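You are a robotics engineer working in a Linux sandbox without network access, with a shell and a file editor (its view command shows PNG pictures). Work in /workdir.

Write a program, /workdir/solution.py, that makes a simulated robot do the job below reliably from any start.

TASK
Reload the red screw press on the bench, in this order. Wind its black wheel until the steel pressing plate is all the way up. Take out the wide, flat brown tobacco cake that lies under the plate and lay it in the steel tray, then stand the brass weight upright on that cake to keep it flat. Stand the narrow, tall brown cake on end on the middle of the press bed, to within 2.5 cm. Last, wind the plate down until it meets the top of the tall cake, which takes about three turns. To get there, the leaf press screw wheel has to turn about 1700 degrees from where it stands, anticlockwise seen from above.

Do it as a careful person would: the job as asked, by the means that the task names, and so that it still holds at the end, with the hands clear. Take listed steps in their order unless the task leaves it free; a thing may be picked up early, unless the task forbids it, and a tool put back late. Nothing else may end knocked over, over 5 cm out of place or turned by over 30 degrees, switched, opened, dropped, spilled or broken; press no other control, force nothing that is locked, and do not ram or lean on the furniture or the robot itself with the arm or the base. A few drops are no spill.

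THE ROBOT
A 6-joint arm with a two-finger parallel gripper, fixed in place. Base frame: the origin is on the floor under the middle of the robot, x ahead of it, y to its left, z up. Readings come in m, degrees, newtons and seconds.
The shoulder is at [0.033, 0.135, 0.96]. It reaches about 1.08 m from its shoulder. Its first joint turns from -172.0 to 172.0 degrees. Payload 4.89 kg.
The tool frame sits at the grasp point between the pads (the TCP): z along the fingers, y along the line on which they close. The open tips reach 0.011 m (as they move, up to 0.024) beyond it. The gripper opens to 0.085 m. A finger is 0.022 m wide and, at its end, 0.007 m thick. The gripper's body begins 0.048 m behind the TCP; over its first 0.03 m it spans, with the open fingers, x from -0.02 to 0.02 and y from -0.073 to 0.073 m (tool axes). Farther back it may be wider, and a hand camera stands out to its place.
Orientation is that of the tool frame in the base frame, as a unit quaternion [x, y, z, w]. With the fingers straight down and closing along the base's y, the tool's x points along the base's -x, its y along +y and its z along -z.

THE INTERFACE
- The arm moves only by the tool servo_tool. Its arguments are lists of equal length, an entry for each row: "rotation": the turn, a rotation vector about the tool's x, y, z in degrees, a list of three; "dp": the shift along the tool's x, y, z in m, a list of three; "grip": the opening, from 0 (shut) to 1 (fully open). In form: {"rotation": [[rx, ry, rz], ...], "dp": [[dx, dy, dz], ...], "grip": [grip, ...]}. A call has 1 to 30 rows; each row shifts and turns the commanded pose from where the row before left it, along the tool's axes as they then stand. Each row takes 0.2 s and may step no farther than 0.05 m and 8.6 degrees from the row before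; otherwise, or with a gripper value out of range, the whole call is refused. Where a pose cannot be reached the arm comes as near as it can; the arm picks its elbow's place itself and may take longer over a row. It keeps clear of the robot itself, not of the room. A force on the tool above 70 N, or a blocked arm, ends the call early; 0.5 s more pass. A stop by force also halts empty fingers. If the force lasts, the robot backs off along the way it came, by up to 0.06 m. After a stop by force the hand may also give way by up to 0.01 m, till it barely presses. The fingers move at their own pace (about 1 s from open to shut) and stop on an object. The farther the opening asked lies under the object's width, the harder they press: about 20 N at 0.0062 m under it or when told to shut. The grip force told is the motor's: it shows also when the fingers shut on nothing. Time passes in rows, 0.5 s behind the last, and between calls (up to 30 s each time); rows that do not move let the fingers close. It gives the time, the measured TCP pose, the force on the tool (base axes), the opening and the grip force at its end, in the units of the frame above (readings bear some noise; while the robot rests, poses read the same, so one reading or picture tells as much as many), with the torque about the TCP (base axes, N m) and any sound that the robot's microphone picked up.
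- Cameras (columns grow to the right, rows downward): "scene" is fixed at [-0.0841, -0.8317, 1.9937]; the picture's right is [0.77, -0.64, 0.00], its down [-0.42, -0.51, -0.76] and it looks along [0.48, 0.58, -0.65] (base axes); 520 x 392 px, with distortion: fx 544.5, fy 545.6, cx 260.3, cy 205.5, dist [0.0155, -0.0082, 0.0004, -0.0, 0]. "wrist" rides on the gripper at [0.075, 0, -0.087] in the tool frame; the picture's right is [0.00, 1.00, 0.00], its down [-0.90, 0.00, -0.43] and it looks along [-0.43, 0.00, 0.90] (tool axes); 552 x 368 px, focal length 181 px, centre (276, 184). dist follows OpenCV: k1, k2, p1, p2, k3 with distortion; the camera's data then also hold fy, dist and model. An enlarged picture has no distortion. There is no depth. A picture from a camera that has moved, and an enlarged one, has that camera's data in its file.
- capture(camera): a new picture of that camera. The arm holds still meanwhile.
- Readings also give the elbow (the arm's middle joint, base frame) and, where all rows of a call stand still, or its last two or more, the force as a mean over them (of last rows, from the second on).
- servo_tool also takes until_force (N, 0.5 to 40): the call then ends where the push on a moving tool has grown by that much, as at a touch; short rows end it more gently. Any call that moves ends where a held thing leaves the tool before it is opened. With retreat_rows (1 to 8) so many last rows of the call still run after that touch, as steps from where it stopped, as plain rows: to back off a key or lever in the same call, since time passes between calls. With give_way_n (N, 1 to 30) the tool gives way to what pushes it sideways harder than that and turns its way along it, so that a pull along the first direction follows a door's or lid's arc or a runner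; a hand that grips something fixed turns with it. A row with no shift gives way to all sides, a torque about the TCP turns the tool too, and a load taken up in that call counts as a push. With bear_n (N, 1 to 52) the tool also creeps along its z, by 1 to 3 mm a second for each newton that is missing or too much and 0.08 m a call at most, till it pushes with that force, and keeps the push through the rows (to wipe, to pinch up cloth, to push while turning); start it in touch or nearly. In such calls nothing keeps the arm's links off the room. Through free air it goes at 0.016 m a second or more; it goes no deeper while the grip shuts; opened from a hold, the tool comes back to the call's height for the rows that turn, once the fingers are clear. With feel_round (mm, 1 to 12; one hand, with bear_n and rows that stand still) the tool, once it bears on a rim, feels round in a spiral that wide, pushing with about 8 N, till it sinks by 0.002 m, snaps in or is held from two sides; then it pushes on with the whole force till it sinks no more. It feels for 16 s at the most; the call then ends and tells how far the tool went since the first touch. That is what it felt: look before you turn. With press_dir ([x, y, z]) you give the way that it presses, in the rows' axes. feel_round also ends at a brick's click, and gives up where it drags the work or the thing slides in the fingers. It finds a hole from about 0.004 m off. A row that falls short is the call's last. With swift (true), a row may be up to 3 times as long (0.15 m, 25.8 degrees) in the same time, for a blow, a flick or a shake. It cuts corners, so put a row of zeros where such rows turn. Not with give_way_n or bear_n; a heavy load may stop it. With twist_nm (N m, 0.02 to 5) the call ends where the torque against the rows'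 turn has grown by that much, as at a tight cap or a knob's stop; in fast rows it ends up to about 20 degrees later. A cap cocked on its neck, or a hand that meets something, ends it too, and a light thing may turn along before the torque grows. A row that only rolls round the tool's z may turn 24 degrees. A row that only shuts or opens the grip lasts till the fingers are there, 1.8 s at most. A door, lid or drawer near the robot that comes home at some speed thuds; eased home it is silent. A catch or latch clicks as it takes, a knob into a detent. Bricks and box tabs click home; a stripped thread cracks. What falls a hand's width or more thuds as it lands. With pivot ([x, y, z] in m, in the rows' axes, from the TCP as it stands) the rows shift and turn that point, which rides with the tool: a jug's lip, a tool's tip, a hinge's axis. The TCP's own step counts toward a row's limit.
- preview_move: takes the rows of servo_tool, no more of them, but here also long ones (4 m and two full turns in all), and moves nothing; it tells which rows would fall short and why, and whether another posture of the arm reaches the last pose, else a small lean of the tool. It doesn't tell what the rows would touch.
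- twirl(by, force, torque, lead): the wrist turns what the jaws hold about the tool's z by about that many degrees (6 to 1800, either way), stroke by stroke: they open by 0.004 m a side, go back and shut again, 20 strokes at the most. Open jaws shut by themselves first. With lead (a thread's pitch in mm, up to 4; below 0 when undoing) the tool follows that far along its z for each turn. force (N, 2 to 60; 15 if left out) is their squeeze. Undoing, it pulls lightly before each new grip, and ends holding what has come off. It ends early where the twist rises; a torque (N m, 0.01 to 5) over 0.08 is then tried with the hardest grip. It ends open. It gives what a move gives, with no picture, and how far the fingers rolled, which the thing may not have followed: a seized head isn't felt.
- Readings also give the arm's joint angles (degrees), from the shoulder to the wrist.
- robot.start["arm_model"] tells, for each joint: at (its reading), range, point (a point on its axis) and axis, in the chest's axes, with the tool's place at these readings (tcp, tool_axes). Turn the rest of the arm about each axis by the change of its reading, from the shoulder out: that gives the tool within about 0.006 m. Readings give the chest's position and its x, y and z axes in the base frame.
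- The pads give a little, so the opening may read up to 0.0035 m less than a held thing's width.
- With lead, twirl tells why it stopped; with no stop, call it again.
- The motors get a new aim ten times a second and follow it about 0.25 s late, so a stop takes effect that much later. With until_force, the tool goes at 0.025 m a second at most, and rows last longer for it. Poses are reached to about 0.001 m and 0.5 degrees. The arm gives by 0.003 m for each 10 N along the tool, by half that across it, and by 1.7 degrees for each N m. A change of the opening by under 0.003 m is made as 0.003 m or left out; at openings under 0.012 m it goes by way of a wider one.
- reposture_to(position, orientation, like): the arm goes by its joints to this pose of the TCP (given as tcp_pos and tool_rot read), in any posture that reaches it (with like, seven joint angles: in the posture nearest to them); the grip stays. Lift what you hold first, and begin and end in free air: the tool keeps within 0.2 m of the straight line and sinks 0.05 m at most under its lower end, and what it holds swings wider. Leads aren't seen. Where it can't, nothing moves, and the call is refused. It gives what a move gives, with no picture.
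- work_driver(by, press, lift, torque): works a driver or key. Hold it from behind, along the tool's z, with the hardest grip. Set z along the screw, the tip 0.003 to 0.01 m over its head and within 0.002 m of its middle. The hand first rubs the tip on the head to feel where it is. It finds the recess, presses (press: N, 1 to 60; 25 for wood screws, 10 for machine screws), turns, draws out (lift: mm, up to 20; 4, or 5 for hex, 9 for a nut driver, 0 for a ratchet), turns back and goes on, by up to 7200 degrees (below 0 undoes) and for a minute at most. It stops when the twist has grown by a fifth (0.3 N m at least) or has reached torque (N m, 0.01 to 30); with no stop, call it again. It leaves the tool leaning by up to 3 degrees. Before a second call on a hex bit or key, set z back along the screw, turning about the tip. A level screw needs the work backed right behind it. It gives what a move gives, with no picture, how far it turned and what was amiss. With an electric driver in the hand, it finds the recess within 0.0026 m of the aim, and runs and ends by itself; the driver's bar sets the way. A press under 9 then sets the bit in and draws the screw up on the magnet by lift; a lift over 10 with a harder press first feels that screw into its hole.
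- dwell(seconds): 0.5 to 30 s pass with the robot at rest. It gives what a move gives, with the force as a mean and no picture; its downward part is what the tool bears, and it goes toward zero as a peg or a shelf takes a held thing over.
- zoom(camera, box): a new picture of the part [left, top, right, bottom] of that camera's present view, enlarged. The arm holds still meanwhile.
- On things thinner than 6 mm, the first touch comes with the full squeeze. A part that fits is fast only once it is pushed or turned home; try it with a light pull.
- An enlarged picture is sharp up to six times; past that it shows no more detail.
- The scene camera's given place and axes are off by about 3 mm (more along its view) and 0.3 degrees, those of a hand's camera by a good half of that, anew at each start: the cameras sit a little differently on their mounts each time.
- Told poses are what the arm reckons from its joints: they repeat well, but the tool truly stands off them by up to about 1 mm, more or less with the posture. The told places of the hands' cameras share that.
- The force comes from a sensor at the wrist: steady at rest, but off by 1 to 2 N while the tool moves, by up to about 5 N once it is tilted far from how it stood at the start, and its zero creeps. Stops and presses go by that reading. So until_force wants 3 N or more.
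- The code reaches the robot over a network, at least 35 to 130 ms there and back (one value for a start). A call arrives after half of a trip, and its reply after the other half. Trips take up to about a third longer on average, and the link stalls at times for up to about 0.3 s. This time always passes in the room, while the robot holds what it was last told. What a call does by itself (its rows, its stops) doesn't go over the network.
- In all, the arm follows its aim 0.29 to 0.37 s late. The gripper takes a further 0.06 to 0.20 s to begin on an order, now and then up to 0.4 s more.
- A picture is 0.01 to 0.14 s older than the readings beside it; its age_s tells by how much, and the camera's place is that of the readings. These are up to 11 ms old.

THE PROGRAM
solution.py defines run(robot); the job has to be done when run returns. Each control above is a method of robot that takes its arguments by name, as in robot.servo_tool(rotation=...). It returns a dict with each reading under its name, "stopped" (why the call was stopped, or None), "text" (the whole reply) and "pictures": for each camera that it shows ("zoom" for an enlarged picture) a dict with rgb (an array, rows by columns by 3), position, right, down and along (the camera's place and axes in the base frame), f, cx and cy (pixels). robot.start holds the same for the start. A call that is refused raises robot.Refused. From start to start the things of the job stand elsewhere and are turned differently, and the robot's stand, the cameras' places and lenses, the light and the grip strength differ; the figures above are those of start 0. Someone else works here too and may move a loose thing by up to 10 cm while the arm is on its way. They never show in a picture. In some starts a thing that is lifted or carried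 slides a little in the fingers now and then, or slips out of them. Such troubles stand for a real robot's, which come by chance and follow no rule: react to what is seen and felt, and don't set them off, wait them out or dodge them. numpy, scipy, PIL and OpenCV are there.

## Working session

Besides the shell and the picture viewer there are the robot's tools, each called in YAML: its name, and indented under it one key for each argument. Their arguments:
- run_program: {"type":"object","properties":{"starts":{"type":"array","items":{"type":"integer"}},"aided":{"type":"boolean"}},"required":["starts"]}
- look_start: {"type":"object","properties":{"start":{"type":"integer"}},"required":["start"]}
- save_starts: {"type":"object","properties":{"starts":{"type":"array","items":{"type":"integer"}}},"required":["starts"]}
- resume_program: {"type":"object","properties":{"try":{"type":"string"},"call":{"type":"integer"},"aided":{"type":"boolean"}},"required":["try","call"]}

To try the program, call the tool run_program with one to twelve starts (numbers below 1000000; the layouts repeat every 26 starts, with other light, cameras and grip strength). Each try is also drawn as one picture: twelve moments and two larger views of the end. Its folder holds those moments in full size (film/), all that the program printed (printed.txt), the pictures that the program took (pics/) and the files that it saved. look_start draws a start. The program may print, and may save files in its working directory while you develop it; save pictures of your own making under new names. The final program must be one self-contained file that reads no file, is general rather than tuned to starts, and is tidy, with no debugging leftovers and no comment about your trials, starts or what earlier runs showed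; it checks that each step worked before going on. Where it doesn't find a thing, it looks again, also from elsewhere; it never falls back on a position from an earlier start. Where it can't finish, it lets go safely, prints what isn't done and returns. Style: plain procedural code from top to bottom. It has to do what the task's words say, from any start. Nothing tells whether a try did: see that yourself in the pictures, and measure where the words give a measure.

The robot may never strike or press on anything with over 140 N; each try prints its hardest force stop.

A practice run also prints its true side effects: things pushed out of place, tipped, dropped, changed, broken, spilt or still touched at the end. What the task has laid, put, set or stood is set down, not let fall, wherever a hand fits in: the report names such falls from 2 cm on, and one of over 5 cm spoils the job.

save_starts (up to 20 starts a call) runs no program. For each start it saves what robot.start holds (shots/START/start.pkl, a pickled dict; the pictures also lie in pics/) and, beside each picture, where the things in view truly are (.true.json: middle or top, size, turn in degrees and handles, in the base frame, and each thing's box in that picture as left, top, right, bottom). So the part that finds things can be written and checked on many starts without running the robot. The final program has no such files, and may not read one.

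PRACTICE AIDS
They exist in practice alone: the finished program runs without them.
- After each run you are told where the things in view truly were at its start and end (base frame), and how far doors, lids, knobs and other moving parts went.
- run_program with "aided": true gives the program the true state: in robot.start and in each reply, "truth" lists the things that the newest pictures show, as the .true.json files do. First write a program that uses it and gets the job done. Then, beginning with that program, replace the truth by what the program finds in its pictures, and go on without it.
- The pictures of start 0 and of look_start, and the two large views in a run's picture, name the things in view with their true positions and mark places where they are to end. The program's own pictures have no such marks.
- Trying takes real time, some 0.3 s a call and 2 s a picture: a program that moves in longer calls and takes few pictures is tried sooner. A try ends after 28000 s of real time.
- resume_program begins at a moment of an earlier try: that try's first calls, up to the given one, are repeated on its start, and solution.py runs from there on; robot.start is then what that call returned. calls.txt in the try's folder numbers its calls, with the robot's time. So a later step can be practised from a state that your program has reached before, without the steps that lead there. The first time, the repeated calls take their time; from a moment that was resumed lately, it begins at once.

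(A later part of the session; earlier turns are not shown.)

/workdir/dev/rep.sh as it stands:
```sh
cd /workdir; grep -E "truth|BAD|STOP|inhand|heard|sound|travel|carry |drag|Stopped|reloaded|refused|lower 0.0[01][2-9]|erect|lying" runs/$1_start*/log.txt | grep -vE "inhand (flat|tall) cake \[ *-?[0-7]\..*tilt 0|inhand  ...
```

```bash
cd /workdir; sh dev/rep.sh 022
```

```text
start31/ call 100 servo_tool STOP stopped in row 6: the held thing left the tool [3.3, 2.1, 5.4]
start31/ inhand weight [-40.705    0.4362  30.2391] tilt 0 at [-0.2265 -0.1456  0.851 ] gap 0.0 t 173.7
start31/ [173.7] carry 0.0 [ 3.8178 -0.8513  5.4   ] stopped in row 6: the held thing left the tool
start31/ The press is reloaded.
start34/ [7.2] reposture refused
start34/ [7.2] reposture refused
start34/ [7.2] reposture refused
start34/ Stopped: the arm could not be brought round to the press. Not done: wind the plate up, lay the flat cake in the tray, stand the weight on it, stand the tall cake on the bed, wind the plate down, check the 
start48/ call 57 servo_tool STOP stopped in row 10: the held thing left the tool [-1.5, -0.4, -1.8]
start48/ inhand flat cake [-47.1215  -8.0655  15.5275] tilt 93 at [-0.128  -0.0899  0.849 ] gap 0.0 t 120.5
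start48/ [120.5] carry 0.0 [-0.7724 -1.3466 -1.8   ] stopped in row 10: the held thing left the tool
start48/ [128.4]   seen flat cake [-0.111 -0.094  0.82 ] [ 1.    1.   -0.11  0.27] err [16.6 -3.6 12. ] BAD
start48/ [135.1]   seen flat cake [-0.111 -0.093  0.82 ] [ 1.    1.   -0.12  0.29] err [16.6 -3.2 12. ] BAD
start48/ [141.7]   seen flat cake [-0.112 -0.093  0.82 ] [ 1.    1.   -0.11  0.28] err [16.5 -3.3 12. ] BAD
start48/ [149.0]   seen flat cake [-0.112 -0.093  0.82 ] [ 1.    1.   -0.13  0.3 ] err [16.4 -3.2 12. ] BAD
start48/ [155.5]   seen flat cake [-0.111 -0.093  0.82 ] [ 1.    1.   -0.12  0.3 ] err [17.3 -3.5 12. ] BAD
start48/ [162.5]   seen flat cake [-0.112 -0.093  0.82 ] [ 1.    1.   -0.12  0.3 ] err [16.5 -3.6 12. ] BAD
start48/ [169.7]   seen flat cake [-0.111 -0.093  0.82 ] [ 1.    1.   -0.11  0.29] err [16.6 -3.2 12. ] BAD
start48/ [177.2]   seen flat cake [-0.111 -0.093  0.82 ] [ 1.    1.   -0.13  0.29] err [17.  -3.3 12. ] BAD
start48/ [183.7]   seen flat cake [-0.112 -0.093  0.82 ] [ 1.    1.   -0.12  0.3 ] err [16.5 -3.1 12. ] BAD
start48/ [190.5]   seen flat cake [-0.111 -0.093  0.82 ] [ 1.    1.   -0.12  0.3 ] err [16.7 -3.4 12. ] BAD
start48/ [198.3]   seen flat cake [-0.111 -0.094  0.82 ] [ 1.    1.   -0.11  0.29] err [16.7 -3.6 12. ] BAD
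start48/ [205.3]   seen flat cake [-0.111 -0.094  0.82 ] [ 1.    1.   -0.11  0.29] err [17.1 -3.9 12. ] BAD
start48/ Stopped: the flat cake could not be brought into the tray. Not done: lay the flat cake in the tray, stand the weight on it, stand the tall cake on the bed, wind the plate down, check the tray.
start52/ inhand weight [-0.5325  0.8328  6.2827] tilt 2 at [-0.0478 -0.2685  0.894 ] gap 0.0416 t 160.4
start52/ [164.1] lower 0.0058 True [-0.2992  1.9001  1.3   ] 0.0416
start52/ [165.3] lower 0.0058 True [-0.0992  1.8     2.    ] 0.0416
start52/ The press is reloaded.
start53/ call 63 servo_tool STOP stopped in row 12: the held thing left the tool [0.1, -1.5, -0.6]
start53/ inhand flat cake [-43.8195 -11.7687  18.1303] tilt 93 at [-0.1294 -0.1189  0.849 ] gap 0.0 t 126.9
start53/ [126.9] carry 0.0 [ 0.11   -1.4993 -0.6   ] stopped in row 12: the held thing left the tool
start53/ truth flat cake [-0.1294 -0.1189  0.849 ] -> [-0.1305 -0.1129  0.849 ] tilt 93 yaw 100.0 tcp [-0.1161 -0.1338  0.894 ]
start53/ [136.2]   seen flat cake [-0.111 -0.119  0.82 ] [ 0.97  1.   -0.12  0.31] err [19.3 -5.8 10. ] BAD
start53/ [142.8]   seen flat cake [-0.111 -0.119  0.82 ] [ 1.    1.   -0.12  0.29] err [19.8 -6.4 10. ] BAD
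start53/ [151.7]   seen flat cake [-0.11  -0.118  0.82 ] [ 0.97  1.   -0.11  0.29] err [20.  -5.4 10. ] BAD
start53/ [158.3]   seen flat cake [-0.111 -0.119  0.82 ] [ 1.    1.   -0.12  0.33] err [19.1 -5.7 10. ] BAD
start53/ [164.2]   seen flat cake [-0.111 -0.118  0.82 ] [ 1.    1.   -0.13  0.31] err [19.  -4.6 10. ] BAD
start53/ [171.3]   seen flat cake [-0.112 -0.118  0.82 ] [ 1.    1.   -0.13  0.3 ] err [18.9 -5.4 10. ] BAD
start53/ [177.9]   seen flat cake [-0.111 -0.121  0.82 ] [ 1.    1.   -0.13  0.31] err [19.5 -8.3 10. ] BAD
start53/ [184.2]   seen flat cake [-0.11 -0.12  0.82] [ 0.97  1.   -0.13  0.31] err [20.3 -7.1 10. ] BAD
start53/ [191.0]   seen flat cake [-0.111 -0.119  0.82 ] [ 1.    1.   -0.11  0.29] err [19.2 -6.  10. ] BAD
start53/ [198.6]   seen flat cake [-0.111 -0.119  0.82 ] [ 1.    1.   -0.12  0.3 ] err [19.6 -5.7 10. ] BAD
start53/ [205.1]   seen flat cake [-0.111 -0.119  0.82 ] [ 1.    1.   -0.13  0.29] err [19.2 -6.2 10. ] BAD
start53/ [211.4]   seen flat cake [-0.112 -0.118  0.82 ] [ 1.    1.   -0.13  0.31] err [18.8 -5.5 10. ] BAD
start53/ Stopped: the flat cake could not be brought into the tray. Not done: lay the flat cake in the tray, stand the weight on it, stand the tall cake on the bed, wind the plate down, check the tray.
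start54/ The press is reloaded.
start55/ The press is reloaded.
start57/ inhand flat cake [-9.2759 -0.3523 16.4949] tilt 0 at [-0.0517 -0.2692  0.876 ] gap 0.0581 t 141.6
start57/ [146.9] lower 0.0038 True [-0.2109  0.3543 -0.3   ] 0.0581
start57/ [148.1] lower 0.0038 True [-0.5647  0.2849  0.    ] 0.0581
start57/ The press is reloaded.
start60/ [4.7] reposture refused
start60/ [4.7] reposture refused
start60/ [4.7] reposture refused
start60/ Stopped: the arm could not be brought round to the press. Not done: wind the plate up, lay the flat cake in the tray, stand the weight on it, stand the tall cake on the bed, wind the plate down, check the 
start61/ call 18 servo_tool STOP stopped in row 16: the held thing left the tool [1.5, -1.3, -1.8]
start61/ [220.7] travel [-0.2849 -0.1826  0.9235] room 0.0132 enough 0.0142 2
start61/ call 103 servo_tool STOP stopped in row 7: the held thing left the tool [0.2, -0.9, -1.6]
start61/ inhand weight [-23.4149  -0.5762  50.5289] tilt 0 at [-0.1941 -0.1452  0.851 ] gap 0.0 t 236.4
start61/ [236.4] carry 0.0 [ 0.7776 -0.4954 -1.6   ] stopped in row 7: the held thing left the tool
start61/ call 116 servo_tool STOP stopped in row 9: the held thing left the tool [-0.8, -1.3, -2.6]
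start61/ inhand weight [-56.7152  -4.2452   0.6059] tilt 0 at [-0.0973 -0.2506  0.855 ] gap 0.0 t 257.6
start61/ [257.6] carry 0.0 [ 0.3528 -1.4851 -2.6   ] stopped in row 9: the held thing left the tool
start61/ truth weight [-0.0973 -0.2506  0.855 ] -> [-0.0973 -0.2535  0.855 ] tilt 0 yaw -18.0 tcp [-0.1028 -0.2535  0.8664]
start61/ inhand weight [-5.4583  0.176  12.5486] tilt 0 at [-0.1567 -0.2336  0.898 ] gap 0.0416 t 280.1
start61/ The press is reloaded.
start62/ truth weight [-0.2302 -0.1285  0.851 ] -> [-0.2395 -0.1829  0.851 ] tilt 0 yaw 46.0 tcp [-0.2714 -0.1485  0.8892]
start62/ truth weight [-0.2395 -0.1829  0.851 ] -> [-0.2374 -0.1964  0.851 ] tilt 0 yaw 42.0 tcp [-0.2983 -0.1597  0.9245]
start62/ truth weight [-0.2374 -0.1964  0.851 ] -> [-0.2388 -0.1907  0.851 ] tilt 0 yaw 43.0 tcp [-0.2415 -0.1918  0.8516]
start62/ The press is reloaded.
start64/ The press is reloaded.
```

```bash
cd /workdir; ls; ls dev runs; wc -l dev/p*.py; cat dev/p0_head.py dev/p1_motion.py
```

```text
__pycache__
dev
pics
runs
shots
solution.py
start0
dev:
a_task.py
base.py
build.sh
data.py
e1.py
e2.py
e3.py
e4.py
ed.py
env.py
env2.py
fake.py
lib.py
m1.py
m2.py
m3.py
mkexp.py
p0_head.py
p1_motion.py
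p2_vision.py
p3_task.py
p9_dev.py
rep.sh
sheet.py
show.py
t_plan.py
x1.py
x2.py
x3.py
x4.py
x5.py
x6.py

runs:
003_start16
003_start4
004_start16
005_start16
006_start20
007_start20
008_start20
009_start0
009_start1
009_start11
009_start13
009_start2
009_start22
009_start7
009_start9
010_start2
011_start2
012_start0
014_start0
014_start1
014_start2
014_start22
015_start2
016_start2
017_start22
017_start29
017_start30
017_start31
017_start34
017_start35
017_start37
017_start41
017_start43
017_start46
017_start48
017_start52
018_start48
019_start48
020_start48
021_start48
022_start31
022_start34
022_start48
022_start52
022_start53
022_start54
022_start55
022_start57
022_start60
022_start61
022_start62
022_start64
   56 dev/p0_head.py
  291 dev/p1_motion.py
  320 dev/p2_vision.py
  495 dev/p3_task.py
   63 dev/p9_dev.py
 1225 total
"""Reloads the screw press: plate up, flat cake into the tray, weight on it, tall cake in, plate down.

Once the press is found, places are given in its frame: the origin is on the floor under the screw,
x points to the back of the bench, y to the left and z up. Lengths are in m, angles in degrees.
"""
from types import SimpleNamespace

import cv2
import numpy as np
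from scipy.ndimage import map_coordinates
from scipy.optimize import minimize
from scipy.spatial.transform import Rotation

# The bench and the press. A box is (low corner, high corner).
BENCH_Z, BED_Z = 0.82, 0.85
BASE = ((-0.09, -0.15, BENCH_Z), (0.09, 0.15, BED_Z))
BEAM = ((-0.03, -0.15, 1.02), (0.03, 0.15, 1.066))
BEVEL = 0.005                           # of the base's and the beam's edges
GAUGE = ((-0.047, -0.104, 1.018), (-0.03, -0.056, 1.066))
COLUMN_Y, COLUMN_R = 0.128, 0.012
PLATE_X, PLATE_Y, PLATE_THICK = 0.06, 0.10, 0.014
PLATE_UP_Z = 0.9225                     # the plate's underside at its upper stop
PITCH = 0.009                           # plate travel for one turn
TURN_UP = 1700                          # from where the wheel stands to that stop
WHEEL_Z, WHEEL_R = 1.108, 0.085         # the rim's underside, and the radius on which the handle stands
HANDLE_R, HANDLE_FOOT_Z, HANDLE_TOP_Z = 0.009, 1.121, 1.18
# What stands round the press: bench, wall, drying cabinet and conditioner.
FURNITURE = [((-0.34, -1.0, 0.0), (0.3, 1.0, BENCH_Z)), ((0.24, -1.0, 0.0), (0.5, 1.0, 2.5)),
             ((-0.24, 0.32, 0.0), (0.3, 0.8, 1.52)), ((-0.205, -1.0, 0.0), (0.3, -0.44, 1.17))]

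# The loose things, each a stack of cylinders (radius, bottom, top). The fingertips grip it grip_z over its foot.
FLAT = SimpleNamespace(name="flat cake", radius=0.030, height=0.024, grip_z=0.005, dip=43,
                       stack=[(0.0286, 0.001, 0.0227)])
TALL = SimpleNamespace(name="tall cake", radius=0.019, height=0.045, grip_z=0.007, dip=33,
                       stack=[(0.0182, 0.0018, 0.0436)])
WEIGHT = SimpleNamespace(name="weight", radius=0.021, height=0.061, grip_z=0.008, dip=38,
                         stack=[(0.0202, 0, 0.038), (0.0108, 0.038, 0.0605)])
THINGS = FLAT, TALL, WEIGHT
TRAY_X, TRAY_Y, TRAY_FLOOR_Z, TRAY_RIM_Z = 0.10, 0.07, 0.824, 0.85

# The hand. "Dip" is how far the fingers point below level, "heading" where they point in plan.
FULL_GAP = 0.085
CRANK_DIP, CRANK_Z = 20, 1.165
LOW_DIP = 18                            # to reach under the plate
DOORSTEP = np.array([-0.06, 0.0, BED_Z])  # on the bed, where both dips fit: the grip is changed here
# Places and dips from which the hand's camera sees the bench.
OVERVIEW, FRONT = ((-0.33, -0.06, 1.0), 48), ((-0.21, 0, 0.94), LOW_DIP)
VIEWPOINTS = [OVERVIEW, FRONT, ((-0.23, 0, 0.915), 15), ((-0.22, -0.26, 1.0), 45), ((-0.3, 0.14, 1.0), 45)]

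S = SimpleNamespace()                   # the robot, its newest readings and what is known of the bench


class GiveUp(Exception):
    """The job cannot go on."""


# ---------------------------------------------------------------- geometry

def level(heading):
    """The level unit vector of a heading."""
    return np.array([np.cos(np.radians(heading)), np.sin(np.radians(heading)), 0.0])


def bearing(v):
    return np.degrees(np.arctan2(v[1], v[0]))


def wrap(angle):
    return (angle + 180) % 360 - 180


def up(height):
    return np.array([0.0, 0.0, height])


def turn_z(angle):
    return np.column_stack([level(angle), level(angle + 90), up(1)])


def tool_axes(heading, dip):
    """The tool's axes with the fingers closing level and the camera on top."""
    z = level(heading) * np.cos(np.radians(dip)) - up(np.sin(np.radians(dip)))
    y = level(heading - 90)
    return np.column_stack([np.cross(y, z), y, z])


def to_local(p):
    return (np.asarray(p, float) - S.origin) @ S.axes


def to_base(p):
    return S.axes @ p + S.origin


def shift_frame(x, y, yaw):
    """Moves the working frame onto a press that was seen at x, y, yaw in it."""
    S.origin = to_base(np.array([x, y, 0.0]))
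    S.axes = S.axes @ turn_z(yaw)


def measure_arm(start):
    """The arm's link lengths and sideways offsets, from its model."""
    model = start["arm_model"]
    point, axis = np.array(model["point"]), np.array(model["axis"])
    side = (point - point[0]) @ axis[1]
    return SimpleNamespace(
        root=point[0] + start["chest position"], side=side, limits=np.array(model["range"]),
        upper=np.linalg.norm(point[3] - point[1] - (side[3] - side[1]) * axis[1]),
        fore=np.linalg.norm(point[4] - point[3]), wrist=abs((point[6] - point[5]) @ axis[5]),
        hand=abs((model["tcp"] - point[5]) @ axis[6]))


def posture(p, R):
    """The arm's posture at a pose, with elbow and wrist up; None if it is out of reach.

    Gives the joint angles, spheres (x, y, z, radius) along the links, and how much farther the arm could draw in.
    """
    arm, root, z = S.arm, to_local(S.arm.root), R[:, 2]
    knuckle = p - arm.hand * z
    span = np.hypot(*(knuckle - root)[:2])
    slack = span - arm.side[5] - 0.025
    if slack < 0:
        return None
    swing = bearing(knuckle - root) - np.degrees(np.arcsin(arm.side[5] / span))
    out, left = level(swing), level(swing + 90)
    rise = np.cross(z, left) / np.linalg.norm(np.cross(z, left))
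    wrist = knuckle + arm.wrist * rise
    u, v = (wrist - root) @ out, (wrist - root)[2]
    cosine = (u * u + v * v - arm.upper ** 2 - arm.fore ** 2) / (2 * arm.upper * arm.fore)
    if abs(cosine) > 0.97:
        return None
    bend = np.arccos(cosine)
    lean = np.arctan2(u, v) - np.arctan2(arm.fore * np.sin(bend), arm.upper + arm.fore * cosine)
    joints = np.degrees([0, lean, 0, bend, lean + bend + np.arctan2(rise[2], rise @ out) - np.pi,
                         -np.arccos(z @ left), np.arctan2(-rise @ R[:, 1], rise @ R[:, 0])])
    joints[0] = wrap(swing + bearing(S.axes[:, 0]))
    margin = np.array([3, 3, 0, 8, 4, 22, 5])
    if np.any(joints < arm.limits[:, 0] + margin) or np.any(joints > arm.limits[:, 1] - margin):
        return None
    elbow = root + arm.upper * (out * np.sin(lean) + up(np.cos(lean)))
    fore_end = wrist + (arm.side[4] - arm.side[5]) * left
    links = [(root + arm.side[1] * left, elbow + arm.side[1] * left, 0.06),
             (elbow + (arm.side[1] + 0.02) * left, elbow + arm.side[3] * left, 0.062),
             (elbow + arm.side[3] * left, fore_end, 0.045), (fore_end - 0.02 * left, wrist, 0.044),
             (wrist + 0.02 * rise, knuckle, 0.044), (knuckle - 0.02 * z, p - 0.12 * z, 0.04)]
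    spheres = np.vstack([np.c_[np.linspace(a, b, 9), np.full(9, r)] for a, b, r in links])
    return joints, spheres, slack


def tip_reach(gap):
    """How far the fingertips stand out beyond the TCP at this opening."""
    return np.sqrt(0.057 ** 2 - (gap / 2 - 0.0063) ** 2) - 0.033


def hand_points(p, R, gap, tips):
    """Points on the hand's outline, with or without the lower edge of the fingertips, as spheres of no size."""
    width = 0.032 + gap / 2
    boxes = [((-0.053, -0.022, -0.121), (-0.032, 0.022, -0.085)), ((0.066, -0.013, -0.115), (0.096, 0.013, -0.082)),
             ((-0.02, -0.04, -0.085), (0.02, 0.04, -0.03)), ((-0.014, -width, -0.04), (0.014, width, -0.025)),
             ((-0.014, -0.073, -0.095), (0.014, 0.073, -0.065)),
             ((-0.011 * tips, -gap / 2 - 0.012, -0.025), (0.011, gap / 2 + 0.012, tip_reach(gap)))]
    grid = np.stack(np.meshgrid(*[np.linspace(0, 1, n) for n in (2, 5, 3)]), -1).reshape(-1, 3)
    points = np.vstack([lo + grid * np.subtract(hi, lo) for lo, hi in boxes]) @ R.T + p
    return np.c_[points, np.zeros(len(points))]


def post_points(radius, heights, n=24):
    """Points round an upright cylinder, in a ring at each of the heights."""
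    ring = radius * np.array([level(360 * k / n) for k in range(n)])
    return np.vstack([ring + up(z) for z in heights])


def plate_box(underside):
    return (-PLATE_X, -PLATE_Y, underside), (PLATE_X, PLATE_Y, underside + PLATE_THICK)


def box_distance(points, box):
    over = np.maximum(np.subtract(box[0], points), np.subtract(points, box[1]))
    return np.linalg.norm(np.maximum(over, 0), axis=1) + np.minimum(over.max(axis=1), 0)


def corner_distance(aside, above):
    return np.hypot(np.maximum(aside, 0), np.maximum(above, 0)) + np.minimum(np.maximum(aside, above), 0)


def post_distance(points, foot, radius, height):
    aside = np.linalg.norm(points[:, :2] - foot[:2], axis=1) - radius
    return corner_distance(aside, np.abs(points[:, 2] - foot[2] - height / 2) - height / 2)


def beyond_tray(points):
    """How far points lie outside the tray's walls in plan; below zero within them."""
    over = np.abs((points[..., :2] - S.tray[:2]) @ turn_z(S.tray[2])[:2, :2]) - [TRAY_X, TRAY_Y]
    return corner_distance(over[..., 0], over[..., 1])


def clearance(p, R, gap=FULL_GAP, ignore=None, tips=False, load=None):
    """How near arm, hand and load come to anything known at this pose; -1 if it is out of reach."""
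    found = posture(p, R)
    if found is None:
        return -1.0
    spheres = np.vstack([found[1], hand_points(p, R, gap, tips)])
    if load is not None:
        outline = p + R @ S.held_foot + post_points(load.radius, np.linspace(0, load.height, 5), 12)
        spheres = np.vstack([spheres, np.c_[outline, np.zeros(len(outline))]])
    c = spheres[:, :3]
    gaps = [box_distance(c, box) for box in FURNITURE + [BASE, BEAM, GAUGE, plate_box(S.plate_z)]]
    gaps += [post_distance(c, (0, y, BED_Z), COLUMN_R, 0.23) for y in (-COLUMN_Y, COLUMN_Y)]
    gaps.append(post_distance(c, (0, 0, WHEEL_Z), WHEEL_R + HANDLE_R, HANDLE_TOP_Z - WHEEL_Z))
    if S.tray is not None:
        gaps.append(corner_distance(np.abs(beyond_tray(c)) - 0.006, c[:, 2] - TRAY_RIM_Z))
    for thing in THINGS:
        if thing is not ignore and thing.name in S.foot:
            gaps.append(post_distance(c, S.foot[thing.name], thing.radius, thing.height))
    # Links swing wider and less surely than the hand, so their room counts for less.
    room = np.min(gaps, axis=0) - spheres[:, 3]
    return min(found[2] / 4, np.where(spheres[:, 3] > 0.04, np.minimum(room / 2, room), room).min())


def facing(p):
    """The heading at which the arm reaches a point most naturally."""
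    return bearing(p - to_local(S.arm.root))


def best_heading(poses_for, around, spread=40, **options):
    """The heading near `around` whose poses leave the most room, and that room."""
    def room(heading):
        return min(clearance(p, R, **options) for p, R in poses_for(heading))
    scored = [(min(room(h), 0.015) - 4e-5 * abs(h - around), h) for h in around + np.arange(-spread, spread + 1, 4)]
    heading = max(scored)[1]
    return heading, room(heading)


# ---------------------------------------------------------------- moving

def tool_pose():
    """The measured pose of the tool."""
    return to_local(S.now["tcp_pos"]), S.axes.T @ Rotation.from_quat(S.now["tool_rot"]).as_matrix()


def aimed_pose():
    """The commanded pose of the tool, which the rows of a move build on."""
    return to_local(S.aim[0]), S.axes.T @ S.aim[1]


def note_aim(p, R):
    S.aim = to_base(p), S.axes @ R


def force():
    return np.array(S.now["contact_force"]) @ S.axes


def angle_between(A, B):
    return np.degrees(Rotation.from_matrix(A.T @ B).magnitude())


def line(start, end, step):
    """Poses from start (left out) to end, at most `step` and 7 degrees apart."""
    (p0, R0), (p1, R1) = start, end
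    turn = Rotation.from_matrix(R0.T @ R1).as_rotvec()
    n = int(np.ceil(max(1, np.linalg.norm(p1 - p0) / step, np.degrees(np.linalg.norm(turn)) / 7)))
    return [(p0 + (p1 - p0) * k / n, R0 @ Rotation.from_rotvec(turn * k / n).as_matrix()) for k in range(1, n + 1)]


def follow(poses, **options):
    """Runs the tool through the poses. Returns why it stopped short, or None."""
    for first in range(0, len(poses), 30):
        path = [aimed_pose()] + poses[first:first + 30]
        steps = list(zip(path, path[1:]))
        S.now = S.robot.servo_tool(
            dp=[((p1 - p0) @ R0).tolist() for (p0, R0), (p1, _) in steps],
            rotation=[Rotation.from_matrix(R0.T @ R1).as_rotvec(degrees=True).tolist() for (_, R0), (_, R1) in steps],
            grip=[S.grip] * len(steps), **options)
        if S.now["stopped"]:
            p, R = tool_pose()
            if "on the row's line" in S.now["stopped"]:
                passed = [pose for a, b in steps for pose in [a] + line(a, b, 0.0005)]
                p, R = min(passed, key=lambda pose: np.linalg.norm(pose[0] - p) + 0.002 * angle_between(pose[1], R))
            note_aim(p, R)
            return S.now["stopped"]
        note_aim(*path[-1])
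    return None


def move(p, R=None, step=0.03, **options):
    """Moves the tool on a straight line. Returns why it stopped short, or None."""
    start = aimed_pose()
    return follow(line(start, (p, start[1] if R is None else R), step), **options)


def settle():
    """In free air, takes out any drift between the reckoned and the measured pose."""
    target = aimed_pose()
    for wait in (True, False):
        p, R = tool_pose()
        if np.linalg.norm(p - target[0]) < 0.001 and angle_between(R, target[1]) < 0.4:
            return
        if not wait:
            note_aim(p, R)
        move(*target)


def set_gap(gap):
    S.grip = float(np.clip(gap / FULL_GAP, 0, 1))
    follow([aimed_pose()])


def through(poses, step):
    """The path from the commanded pose through the given ones."""
    return [pose for a, b in zip([aimed_pose()] + poses, poses) for pose in line(a, b, step)]


def roomiest(routes, enough, skip=0, **options):
    """The first route that leaves enough room after `skip` legs, else the one that leaves the most; and that room."""
    best = None, -2.0
    for route in routes:
        stops = ([aimed_pose()] + route)[skip:]
        room = min(clearance(*pose, **options) for a, b in zip(stops, stops[1:]) for pose in line(a, b, 0.012))
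        if room >= enough:
            return route, room
        if room > best[1]:
            best = route, room
    return best


def travel(p, R):
    """Takes the open, empty hand to a pose: directly if there is room, else over or round things."""
    S.grip = 1.0
    start, end = aimed_pose(), (p, R)
    routes = [[end]]
    for x, z in ((0, 0.96), (-0.2, 0.0), (-0.2, 1.0), (-0.26, 1.0), (-0.26, 1.1), (-0.22, 1.25)):
        def clear_of_press(q):
            return np.array([min(q[0], x), q[1], max(q[2], z)])
        via = clear_of_press((start[0] + p) / 2)
        routes += [[(via, tool_axes(facing(via), dip)), end] for dip in (25, 45, 65)]
        routes.append([(clear_of_press(start[0]), start[1]), (clear_of_press(p), R), end])
    enough = min(0.02, *(clearance(*pose, tips=True) for pose in (start, end))) - 0.002
    route, room = roomiest(routes, enough, tips=True)
    if room < enough: log("travel", p, "room %.4f" % room, "enough %.4f" % enough, len(route))
    if room < min(0, enough):
        raise GiveUp("there is no clear way for the arm")
    if follow(through(route, 0.04)):
        raise GiveUp("the arm was stopped on its way: " + S.now["stopped"])
    settle()
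```

```bash
cd /workdir; cat dev/p2_vision.py
```

```text
# ---------------------------------------------------------------- pictures

def view_of(picture):
    """A picture as maps of colour that shadows hardly change, with a mask of what is hidden in it."""
    r, g, b = np.log(cv2.GaussianBlur(picture["rgb"].astype(np.float32), (0, 0), 1.0) + 4).transpose(2, 0, 1)
    red = r + b - 2 * g
    neutral = np.abs(red) < 0.2
    if neutral.any():
        red -= np.median(red[neutral])
    return SimpleNamespace(picture=picture, red=red, yellow=g - b, steel=b - r, hidden=np.zeros_like(red))


def project(view, points):
    """The pixels at which points appear, and how many pixels a metre spans there."""
    picture = view.picture
    axes = np.column_stack([picture["right"], picture["down"], picture["along"]])
    seen = (np.asarray(points) @ S.axes.T + S.origin - picture["position"]) @ axes
    scale = picture["f"] / np.maximum(seen[..., 2], 0.005)
    return seen[..., :2] * scale[..., None] + [picture["cx"] - 0.5, picture["cy"] - 0.5], scale


def sample(image, pixels, outside=0.0):
    columns, rows = np.moveaxis(pixels, -1, 0)
    return map_coordinates(image, [rows, columns], order=1, cval=outside)


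def silhouette(view, points):
    """The corners, in order, of the convex shape that points make in the picture."""
    return cv2.convexHull(project(view, points)[0].astype(np.float32))[:, 0]


def masked(view, parts):
    """The view with all that these convex parts cover hidden as well."""
    hidden = view.hidden.copy()
    for points in parts:
        corners = np.clip(silhouette(view, points), -20000, 20000)
        cv2.fillConvexPoly(hidden, np.round(corners).astype(np.int32), 1.0)
    return SimpleNamespace(**{**vars(view), "hidden": hidden})


def box_points(box, bevel=0.0):
    """The corners of a box with bevelled edges."""
    middle, half = np.add(*box) / 2, np.subtract(box[1], box[0]) / 2
    signs = np.array([(x, y, z) for x in (-1, 1) for y in (-1, 1) for z in (-1, 1)])
    return np.vstack([middle + signs * (half - bevel * (1 - axis)) for axis in np.eye(3)])


def placed(points, pose):
    """Points of something that stands at pose (x, y, yaw)."""
    return points @ turn_z(pose[2]).T + [pose[0], pose[1], 0]


def hand_parts(p, R, gap):
    """The palm, fingers and links as the hand's camera sees them."""
    half, tip = gap / 2, tip_reach(gap)
    finger = box_points(((-0.013, half - 0.002, tip - 0.04), (0.013, half + 0.011, tip + 0.002)))
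    link = np.vstack([box_points(((-0.016, half - 0.002, tip - 0.05), (0.016, half + 0.028, tip - 0.043))),
                      box_points(((-0.02, 0.006, -0.07), (0.02, 0.068, -0.062)))])
    parts = [part * [1, side, 1] for part in (finger, link) for side in (-1, 1)]
    return [p + part @ R.T for part in parts + [box_points(((-0.03, -0.04, -0.075), (0.024, 0.04, -0.053)))]]


def press_parts(margin):
    """The plate, the gauge and the columns, a margin larger than they are."""
    boxes = [(np.subtract(low, margin), np.add(high, margin)) for low, high in (plate_box(S.plate_z), GAUGE)]
    column = post_points(COLUMN_R + margin, (BED_Z, BEAM[0][2]), 8)
    return [box_points(box) for box in boxes] + [column + [0, y, 0] for y in (-COLUMN_Y, COLUMN_Y)]


def look(around=None, size=0.1):
    """A view from the hand's camera, if asked enlarged to `size` round a point. Hand and load are masked in it."""
    p, R = tool_pose()
    camera = S.camera
    middle = half = camera.frame / 2
    if around is not None:
        seen = ((around - p) @ R - camera.place) @ camera.axes
        depth = max(seen[2], 0.02)
        half = half * np.clip(camera.f * size / depth / half[1], 1 / 6, 1)
        middle = np.clip(middle + camera.f * seen[:2] / depth, half, camera.frame - half)
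    box = [int(v) for v in (*(middle - half), *(middle + half))]
    parts = hand_parts(p, R, S.now["finger_gap"])
    if S.held is not None:
        parts.append(p + R @ S.held_foot + post_points(S.held.radius + 0.004, (0, S.held.height + 0.004)))
    return masked(view_of(S.robot.zoom(camera="wrist", box=box)["pictures"]["zoom"]), parts)


def edge_steps(view, image, parts, band):
    """How much `image` falls from `band` inside to `band` outside the outline of these convex parts.

    Gives the steps where the outline is in sight, and how much of it that is.
    """
    shapes = [silhouette(view, points) for points in parts]
    reach = max(band * project(view, parts[0][0])[1], min(700 * band, 2.5))
    spots, normals = [], []
    for corners in shapes:
        sides = np.roll(corners, -1, axis=0) - corners
        lengths = np.linalg.norm(sides, axis=1) + 1e-6
        ends = np.cumsum(lengths)
        along = (np.arange(64) + 0.5) / 64 * ends[-1]
        k = np.searchsorted(ends, along)
        spot = corners[k] + sides[k] * (1 - (ends[k] - along) / lengths[k])[:, None]
        free = np.ones(len(spot), bool)
        for other in shapes:
            if other is not corners:
                side, to = np.roll(other, -1, axis=0) - other, spot[:, None] - other
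                free &= np.any(side[:, 0] * to[..., 1] < side[:, 1] * to[..., 0], axis=1)
        spots.append(spot[free])
        normals.append((sides[k, ::-1] * [1, -1] / lengths[k, None])[free])
    pixels = np.vstack(spots) + np.multiply.outer(reach * np.array([-1, -0.5, 0.5, 1]), np.vstack(normals))
    in_sight = sample(view.hidden, pixels, 1.0).max(axis=0) < 0.1
    return (np.array([0.5, 0.5, -0.5, -0.5]) @ sample(image, pixels))[in_sight], in_sight.mean()


def outline_score(view, image, parts, band, full):
    """From 0 to 1: how much of the outline shows a step of the size `full`."""
    steps, in_sight = edge_steps(view, image, parts, band)
    return np.tanh(steps / full).mean() * min(1, in_sight / 0.3) if in_sight else 0.0


def fit_outline(view, image, parts_at, guess, units, full, bands):
    """Adjusts `guess` until the outline lies on the picture's edges. `units` are the changes that shift it by 1 m."""
    for band in bands:
        simplex = np.vstack([guess, guess + np.diag(units) * band])
        guess = minimize(lambda x: -outline_score(view, image, parts_at(x), band, full), guess, method="Nelder-Mead",
                         options=dict(initial_simplex=simplex, maxfev=20 * len(guess), xatol=2e-4, fatol=1e-3)).x
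    return guess


def edge_share(view, image, parts, least):
    """The share of the outline in sight that shows a step of at least this size."""
    steps, in_sight = edge_steps(view, image, parts, 0.0025)
    return np.mean(steps > least) if in_sight > 0.12 else 0.0


# ---------------------------------------------------------------- seeing the press

def fit_press(view, guess, bands):
    """The press's pose (x, y, yaw) from the outline of its red base and beam, and the share of it that fits."""
    def parts_at(pose):
        return [placed(box_points(box, BEVEL), pose) for box in (BASE, BEAM)]

    pose = fit_outline(view, view.red, parts_at, np.array(guess, float), [1, 1, 400], 0.4, bands)
    return pose, edge_share(view, view.red, parts_at(pose), 0.12)


def search_press(view):
    """Searches all the room in the arm's reach for the press. Returns its pose and the share that fits."""
    along = np.linspace(-0.135, 0.135, 9)
    red = [(x, y, z) for y in along for x, z in ((-0.09, 0.835), (-0.075, BED_Z), (-0.03, 1.04), (0, 1.066))]
    plain = [(x, y, z) for y in along for x, z in ((-0.115, BENCH_Z), (0.055, 1.09))]
    plain += [(x, y, z) for y in (-0.18, 0.18) for x, z in ((-0.07, 0.835), (0, 0.835), (0, 1.035), (0, 1.055))]
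    plain += [(x, y, S.plate_z + PLATE_THICK) for x in (-0.04, 0) for y in (-0.07, -0.03, 0.03, 0.07)]
    points = np.array(red + plain)
    weights = np.r_[np.full(len(red), 1 / len(red)), np.full(len(plain), -1 / len(plain))]
    redness = cv2.GaussianBlur(np.clip(view.red, 0, 0.3), (0, 0), 1.5)
    root, found = to_local(S.arm.root), []
    for heading in np.arange(-120, 121, 1.2):
        places = root[:2] + np.outer(np.arange(0.45, 1.05, 0.015), level(heading)[:2])
        for yaw in heading + np.arange(-48, 49, 8):
            pixels = project(view, placed(points, (0, 0, yaw)) + np.c_[places, 0 * places[:, 0]][:, None])[0]
            scores = sample(redness, pixels) @ weights
            found.append((scores.max(), *places[scores.argmax()], yaw))
    fits = [fit_press(view, pose[1:], (0.016, 0.008, 0.004)) for pose in sorted(found)[-5:]]
    return max(fits, key=lambda fit: fit[1])


def confirm_press(view):
    """Tells whether the press is seen where it is thought to be, and corrects that place."""
    pose, share = fit_press(masked(view, press_parts(0.006)), (0, 0, 0), (0.008, 0.004, 0.002))
    log("press", pose * [1000, 1000, 1], "%.2f" % share)
    if share > 0.6:
        shift_frame(*pose)
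    return share > 0.6


def handle_bearing(view):
    """The angle at which the bright red handle stands on the wheel, or None."""
    def parts_at(place):
        return [np.r_[place, 0] + post_points(HANDLE_R - 0.0005, (HANDLE_FOOT_Z, HANDLE_TOP_Z))]

    bright = np.maximum(view.red, 0.55)
    guess = max(post_points(WHEEL_R, [0], 120)[:, :2], key=lambda p: outline_score(view, bright, parts_at(p), 0.008, 0.5))
    place = fit_outline(view, bright, parts_at, guess, [1, 1], 0.5, (0.006, 0.003))
    seen = edge_share(view, bright, parts_at(place), 0.1) > 0.6 and abs(np.linalg.norm(place) - WHEEL_R) < 0.012
    return bearing(place) if seen else None


def plate_height(view):
    """The height of the plate's underside, from its edge against the red bed, or None."""
    heights = np.arange(BED_Z + 0.015, PLATE_UP_Z + 0.012, 0.0005)
    edge = np.array([[(-PLATE_X, y, z) for y in np.linspace(-0.085, 0.085, 18)] for z in heights])
    above, below = (sample(view.red, project(view, edge + up(by))[0]) for by in (0.001, -0.001))
    steps = (below - above).mean(axis=1)
    return heights[steps.argmax()] if steps.max() > 0.1 else None


# ---------------------------------------------------------------- seeing the tray and the loose things

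def sight_tray(view):
    """Looks for the tray. Tells whether it was seen, and notes its pose (x, y, yaw)."""
    view = masked(view, press_parts(0.004))

    def parts_at(pose):
        return [placed(box_points(((-TRAY_X, -TRAY_Y, TRAY_RIM_Z - 0.002), (TRAY_X, TRAY_Y, TRAY_RIM_Z))), pose)]

    border = [(x, y) for x in (-1, -0.5, 0, 0.5, 1) for y in (-1, -0.5, 0, 0.5, 1) if max(abs(x), abs(y)) == 1]
    places = np.array([(x, y, TRAY_RIM_Z) for x in np.arange(-0.24, 0.16, 0.012) for y in np.arange(-0.4, 0.3, 0.012)
                       if abs(x) > 0.14 or abs(y) > 0.2])
    found = []
    for yaw in range(-90, 90, 10):
        inner, outer = (project(view, places[:, None] + placed(
            np.c_[border, np.zeros(len(border))] * [TRAY_X + by, TRAY_Y + by, 0], (0, 0, yaw)))[0] for by in (-0.015, 0.015))
        in_sight = np.maximum(sample(view.hidden, inner, 1.0), sample(view.hidden, outer, 1.0)) < 0.1
        scores = (np.tanh((sample(view.steel, inner) - sample(view.steel, outer)) / 0.3) * in_sight).sum(axis=1)
        found.append((scores.max(), *places[scores.argmax(), :2], yaw))
    fits = [fit_outline(view, view.steel, parts_at, np.array(pose[1:]), [1, 1, 500], 0.4, (0.012, 0.006, 0.003))
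            for pose in sorted(found)[-2:]]
    pose = max(fits, key=lambda fit: outline_score(view, view.steel, parts_at(fit), 0.003, 0.4))
    steps, in_sight = edge_steps(view, view.steel, parts_at(pose), 0.0035)
    seen = in_sight > 0.55 and np.mean(steps > 0.1) > 0.65
    log_tray(pose, in_sight, np.mean(steps > 0.1) if in_sight else 0, seen)
    if seen:
        S.tray = np.r_[pose[:2], (pose[2] + 90) % 180 - 90]
    return seen


def ground(thing, places):
    """The height of what a thing would stand on at these places (x, y)."""
    heights = np.where(np.all(np.abs(places) < BASE[1][:2], axis=-1), BED_Z, BENCH_Z)
    if S.tray is not None:
        heights = np.where(beyond_tray(places) < 0, TRAY_FLOOR_Z, heights)
    cake = S.foot.get(FLAT.name)
    if thing is WEIGHT and cake is not None:
        heights = np.where(np.linalg.norm(places - cake[:2], axis=-1) < FLAT.radius, cake[2] + FLAT.height, heights)
    return heights


def thing_parts(thing, foot, lie=None):
    """The convex parts of a thing that stands on `foot`, or lies there with its top toward the heading `lie`."""
    parts = [post_points(radius, (bottom, top), 16) for radius, bottom, top in thing.stack]
    if lie is None:
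        return [foot + part for part in parts]
    return [foot + up(thing.radius) + (part - up(thing.stack[0][2] / 2)) @ tool_axes(lie, 0).T for part in parts]


def in_the_way(view, thing):
    """What may hide a thing: parts of the press, the tray's walls toward the camera, and the weight."""
    parts = press_parts(0.002)
    if S.tray is not None:
        camera = (to_local(view.picture["position"]) - [*S.tray[:2], 0]) @ turn_z(S.tray[2])
        corners = box_points(((-TRAY_X, -TRAY_Y, BENCH_Z), (TRAY_X, TRAY_Y, TRAY_RIM_Z + 0.003)))
        for k, half in enumerate((TRAY_X, TRAY_Y)):
            if abs(camera[k]) > half:
                parts.append(placed(corners[corners[:, k] * camera[k] > 0], S.tray))
    if thing is not WEIGHT and WEIGHT.name in S.foot:
        parts += [S.foot[WEIGHT.name] + post_points(r + 0.003, (low, high + 0.003)) for r, low, high in WEIGHT.stack]
    return parts


def colour_map(view, thing):
    """The map in which a thing stands out: cakes are yellower than the bench, and brass is the opposite of red."""
    return np.maximum(-view.red, 0.08) if thing is WEIGHT else np.maximum(view.yellow, S.bench_yellow - 0.15)


def likely_places(view, image, thing, near, within):
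    """The few places at which the picture is most like the thing standing there."""
    places = np.stack(np.meshgrid(np.arange(-0.33, 0.2, 0.006), np.arange(-0.44, 0.33, 0.006)), -1).reshape(-1, 2)
    places = places[np.linalg.norm(places - near[:2], axis=1) < within]
    feet = np.c_[places, ground(thing, places)]
    beside_base = (feet[:, 0] < BASE[0][0] - 0.01) | (np.abs(feet[:, 1]) > BASE[1][1] + 0.01)
    feet = feet[beside_base | (feet[:, 2] >= BED_Z)]
    spokes = post_points(1, [0], 16)
    far_side = ((feet - to_local(view.picture["position"])) @ spokes.T > 0)[..., None]
    rim = feet[:, None] + thing.radius * spokes + far_side * up(thing.stack[0][2])
    outward = 0.007 * spokes + (far_side - 0.5) * up(0.006)
    inner, outer = (project(view, rim + side * outward)[0] for side in (-1, 1))
    in_sight = np.maximum(sample(view.hidden, inner, 1.0), sample(view.hidden, outer, 1.0)) < 0.1
    steps = np.tanh((sample(image, inner) - sample(image, outer)) / 0.2)
    steps *= sample(view.yellow, inner) > S.bench_yellow + 0.1
    scores = (steps * in_sight).sum(axis=1) / (in_sight.sum(axis=1) + 3)
    best = []
    while len(best) < 4 and scores.max(initial=0) > 0.2:
        best.append(feet[scores.argmax()])
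        scores[np.linalg.norm(feet - best[-1], axis=1) < 0.022] = 0
    return best


def plausible(view, thing, foot):
    """Tells whether what is seen at a place is of the thing's own stuff, and is not the flat cake instead."""
    cake = S.foot.get(FLAT.name)
    if thing is not FLAT and cake is not None and post_distance(foot[None] + up(0.01), cake, 0.04, FLAT.height)[0] < 0:
        return False
    pixels = project(view, foot + post_points(0.75 * thing.radius, np.linspace(0.1, 0.6, 3) * thing.height))[0]
    pixels = pixels[sample(view.hidden, pixels, 1.0) < 0.1]
    if len(pixels) == 0:
        return False
    red, yellow = (np.median(sample(image, pixels)) for image in (view.red, view.yellow))
    S.dbg = red, yellow - S.bench_yellow
    return yellow > S.bench_yellow + 0.12 and (red < -0.28 if thing is WEIGHT else red > -0.38)


def sight(view, thing, near=up(0), within=1.0):
    """Looks for a thing within some distance of a place. Tells whether it was seen, and notes where it stands."""
    view = masked(view, in_the_way(view, thing))
    image, best = colour_map(view, thing), (0.0, None)
    for guess in likely_places(view, image, thing, near, within):
        def parts_at(place):
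            return thing_parts(thing, np.r_[place, guess[2]])

        foot = np.r_[fit_outline(view, image, parts_at, guess[:2], [1, 1], 0.3, (0.005, 0.002)), guess[2]]
        steps, in_sight = edge_steps(view, image, parts_at(foot[:2]), 0.0035)
        expected = np.linalg.norm(foot - near) < 0.008
        if in_sight > (0.12 if expected else 0.3) and plausible(view, thing, foot):
            share = np.mean(steps > 0.06)
            if share > 0.75 and share + in_sight / 2 > best[0]:
                best = share + in_sight / 2, foot, share, in_sight, *S.dbg
    log_sight(thing, best)
    if best[1] is not None:
        S.foot[thing.name] = best[1]
    return best[1] is not None
```

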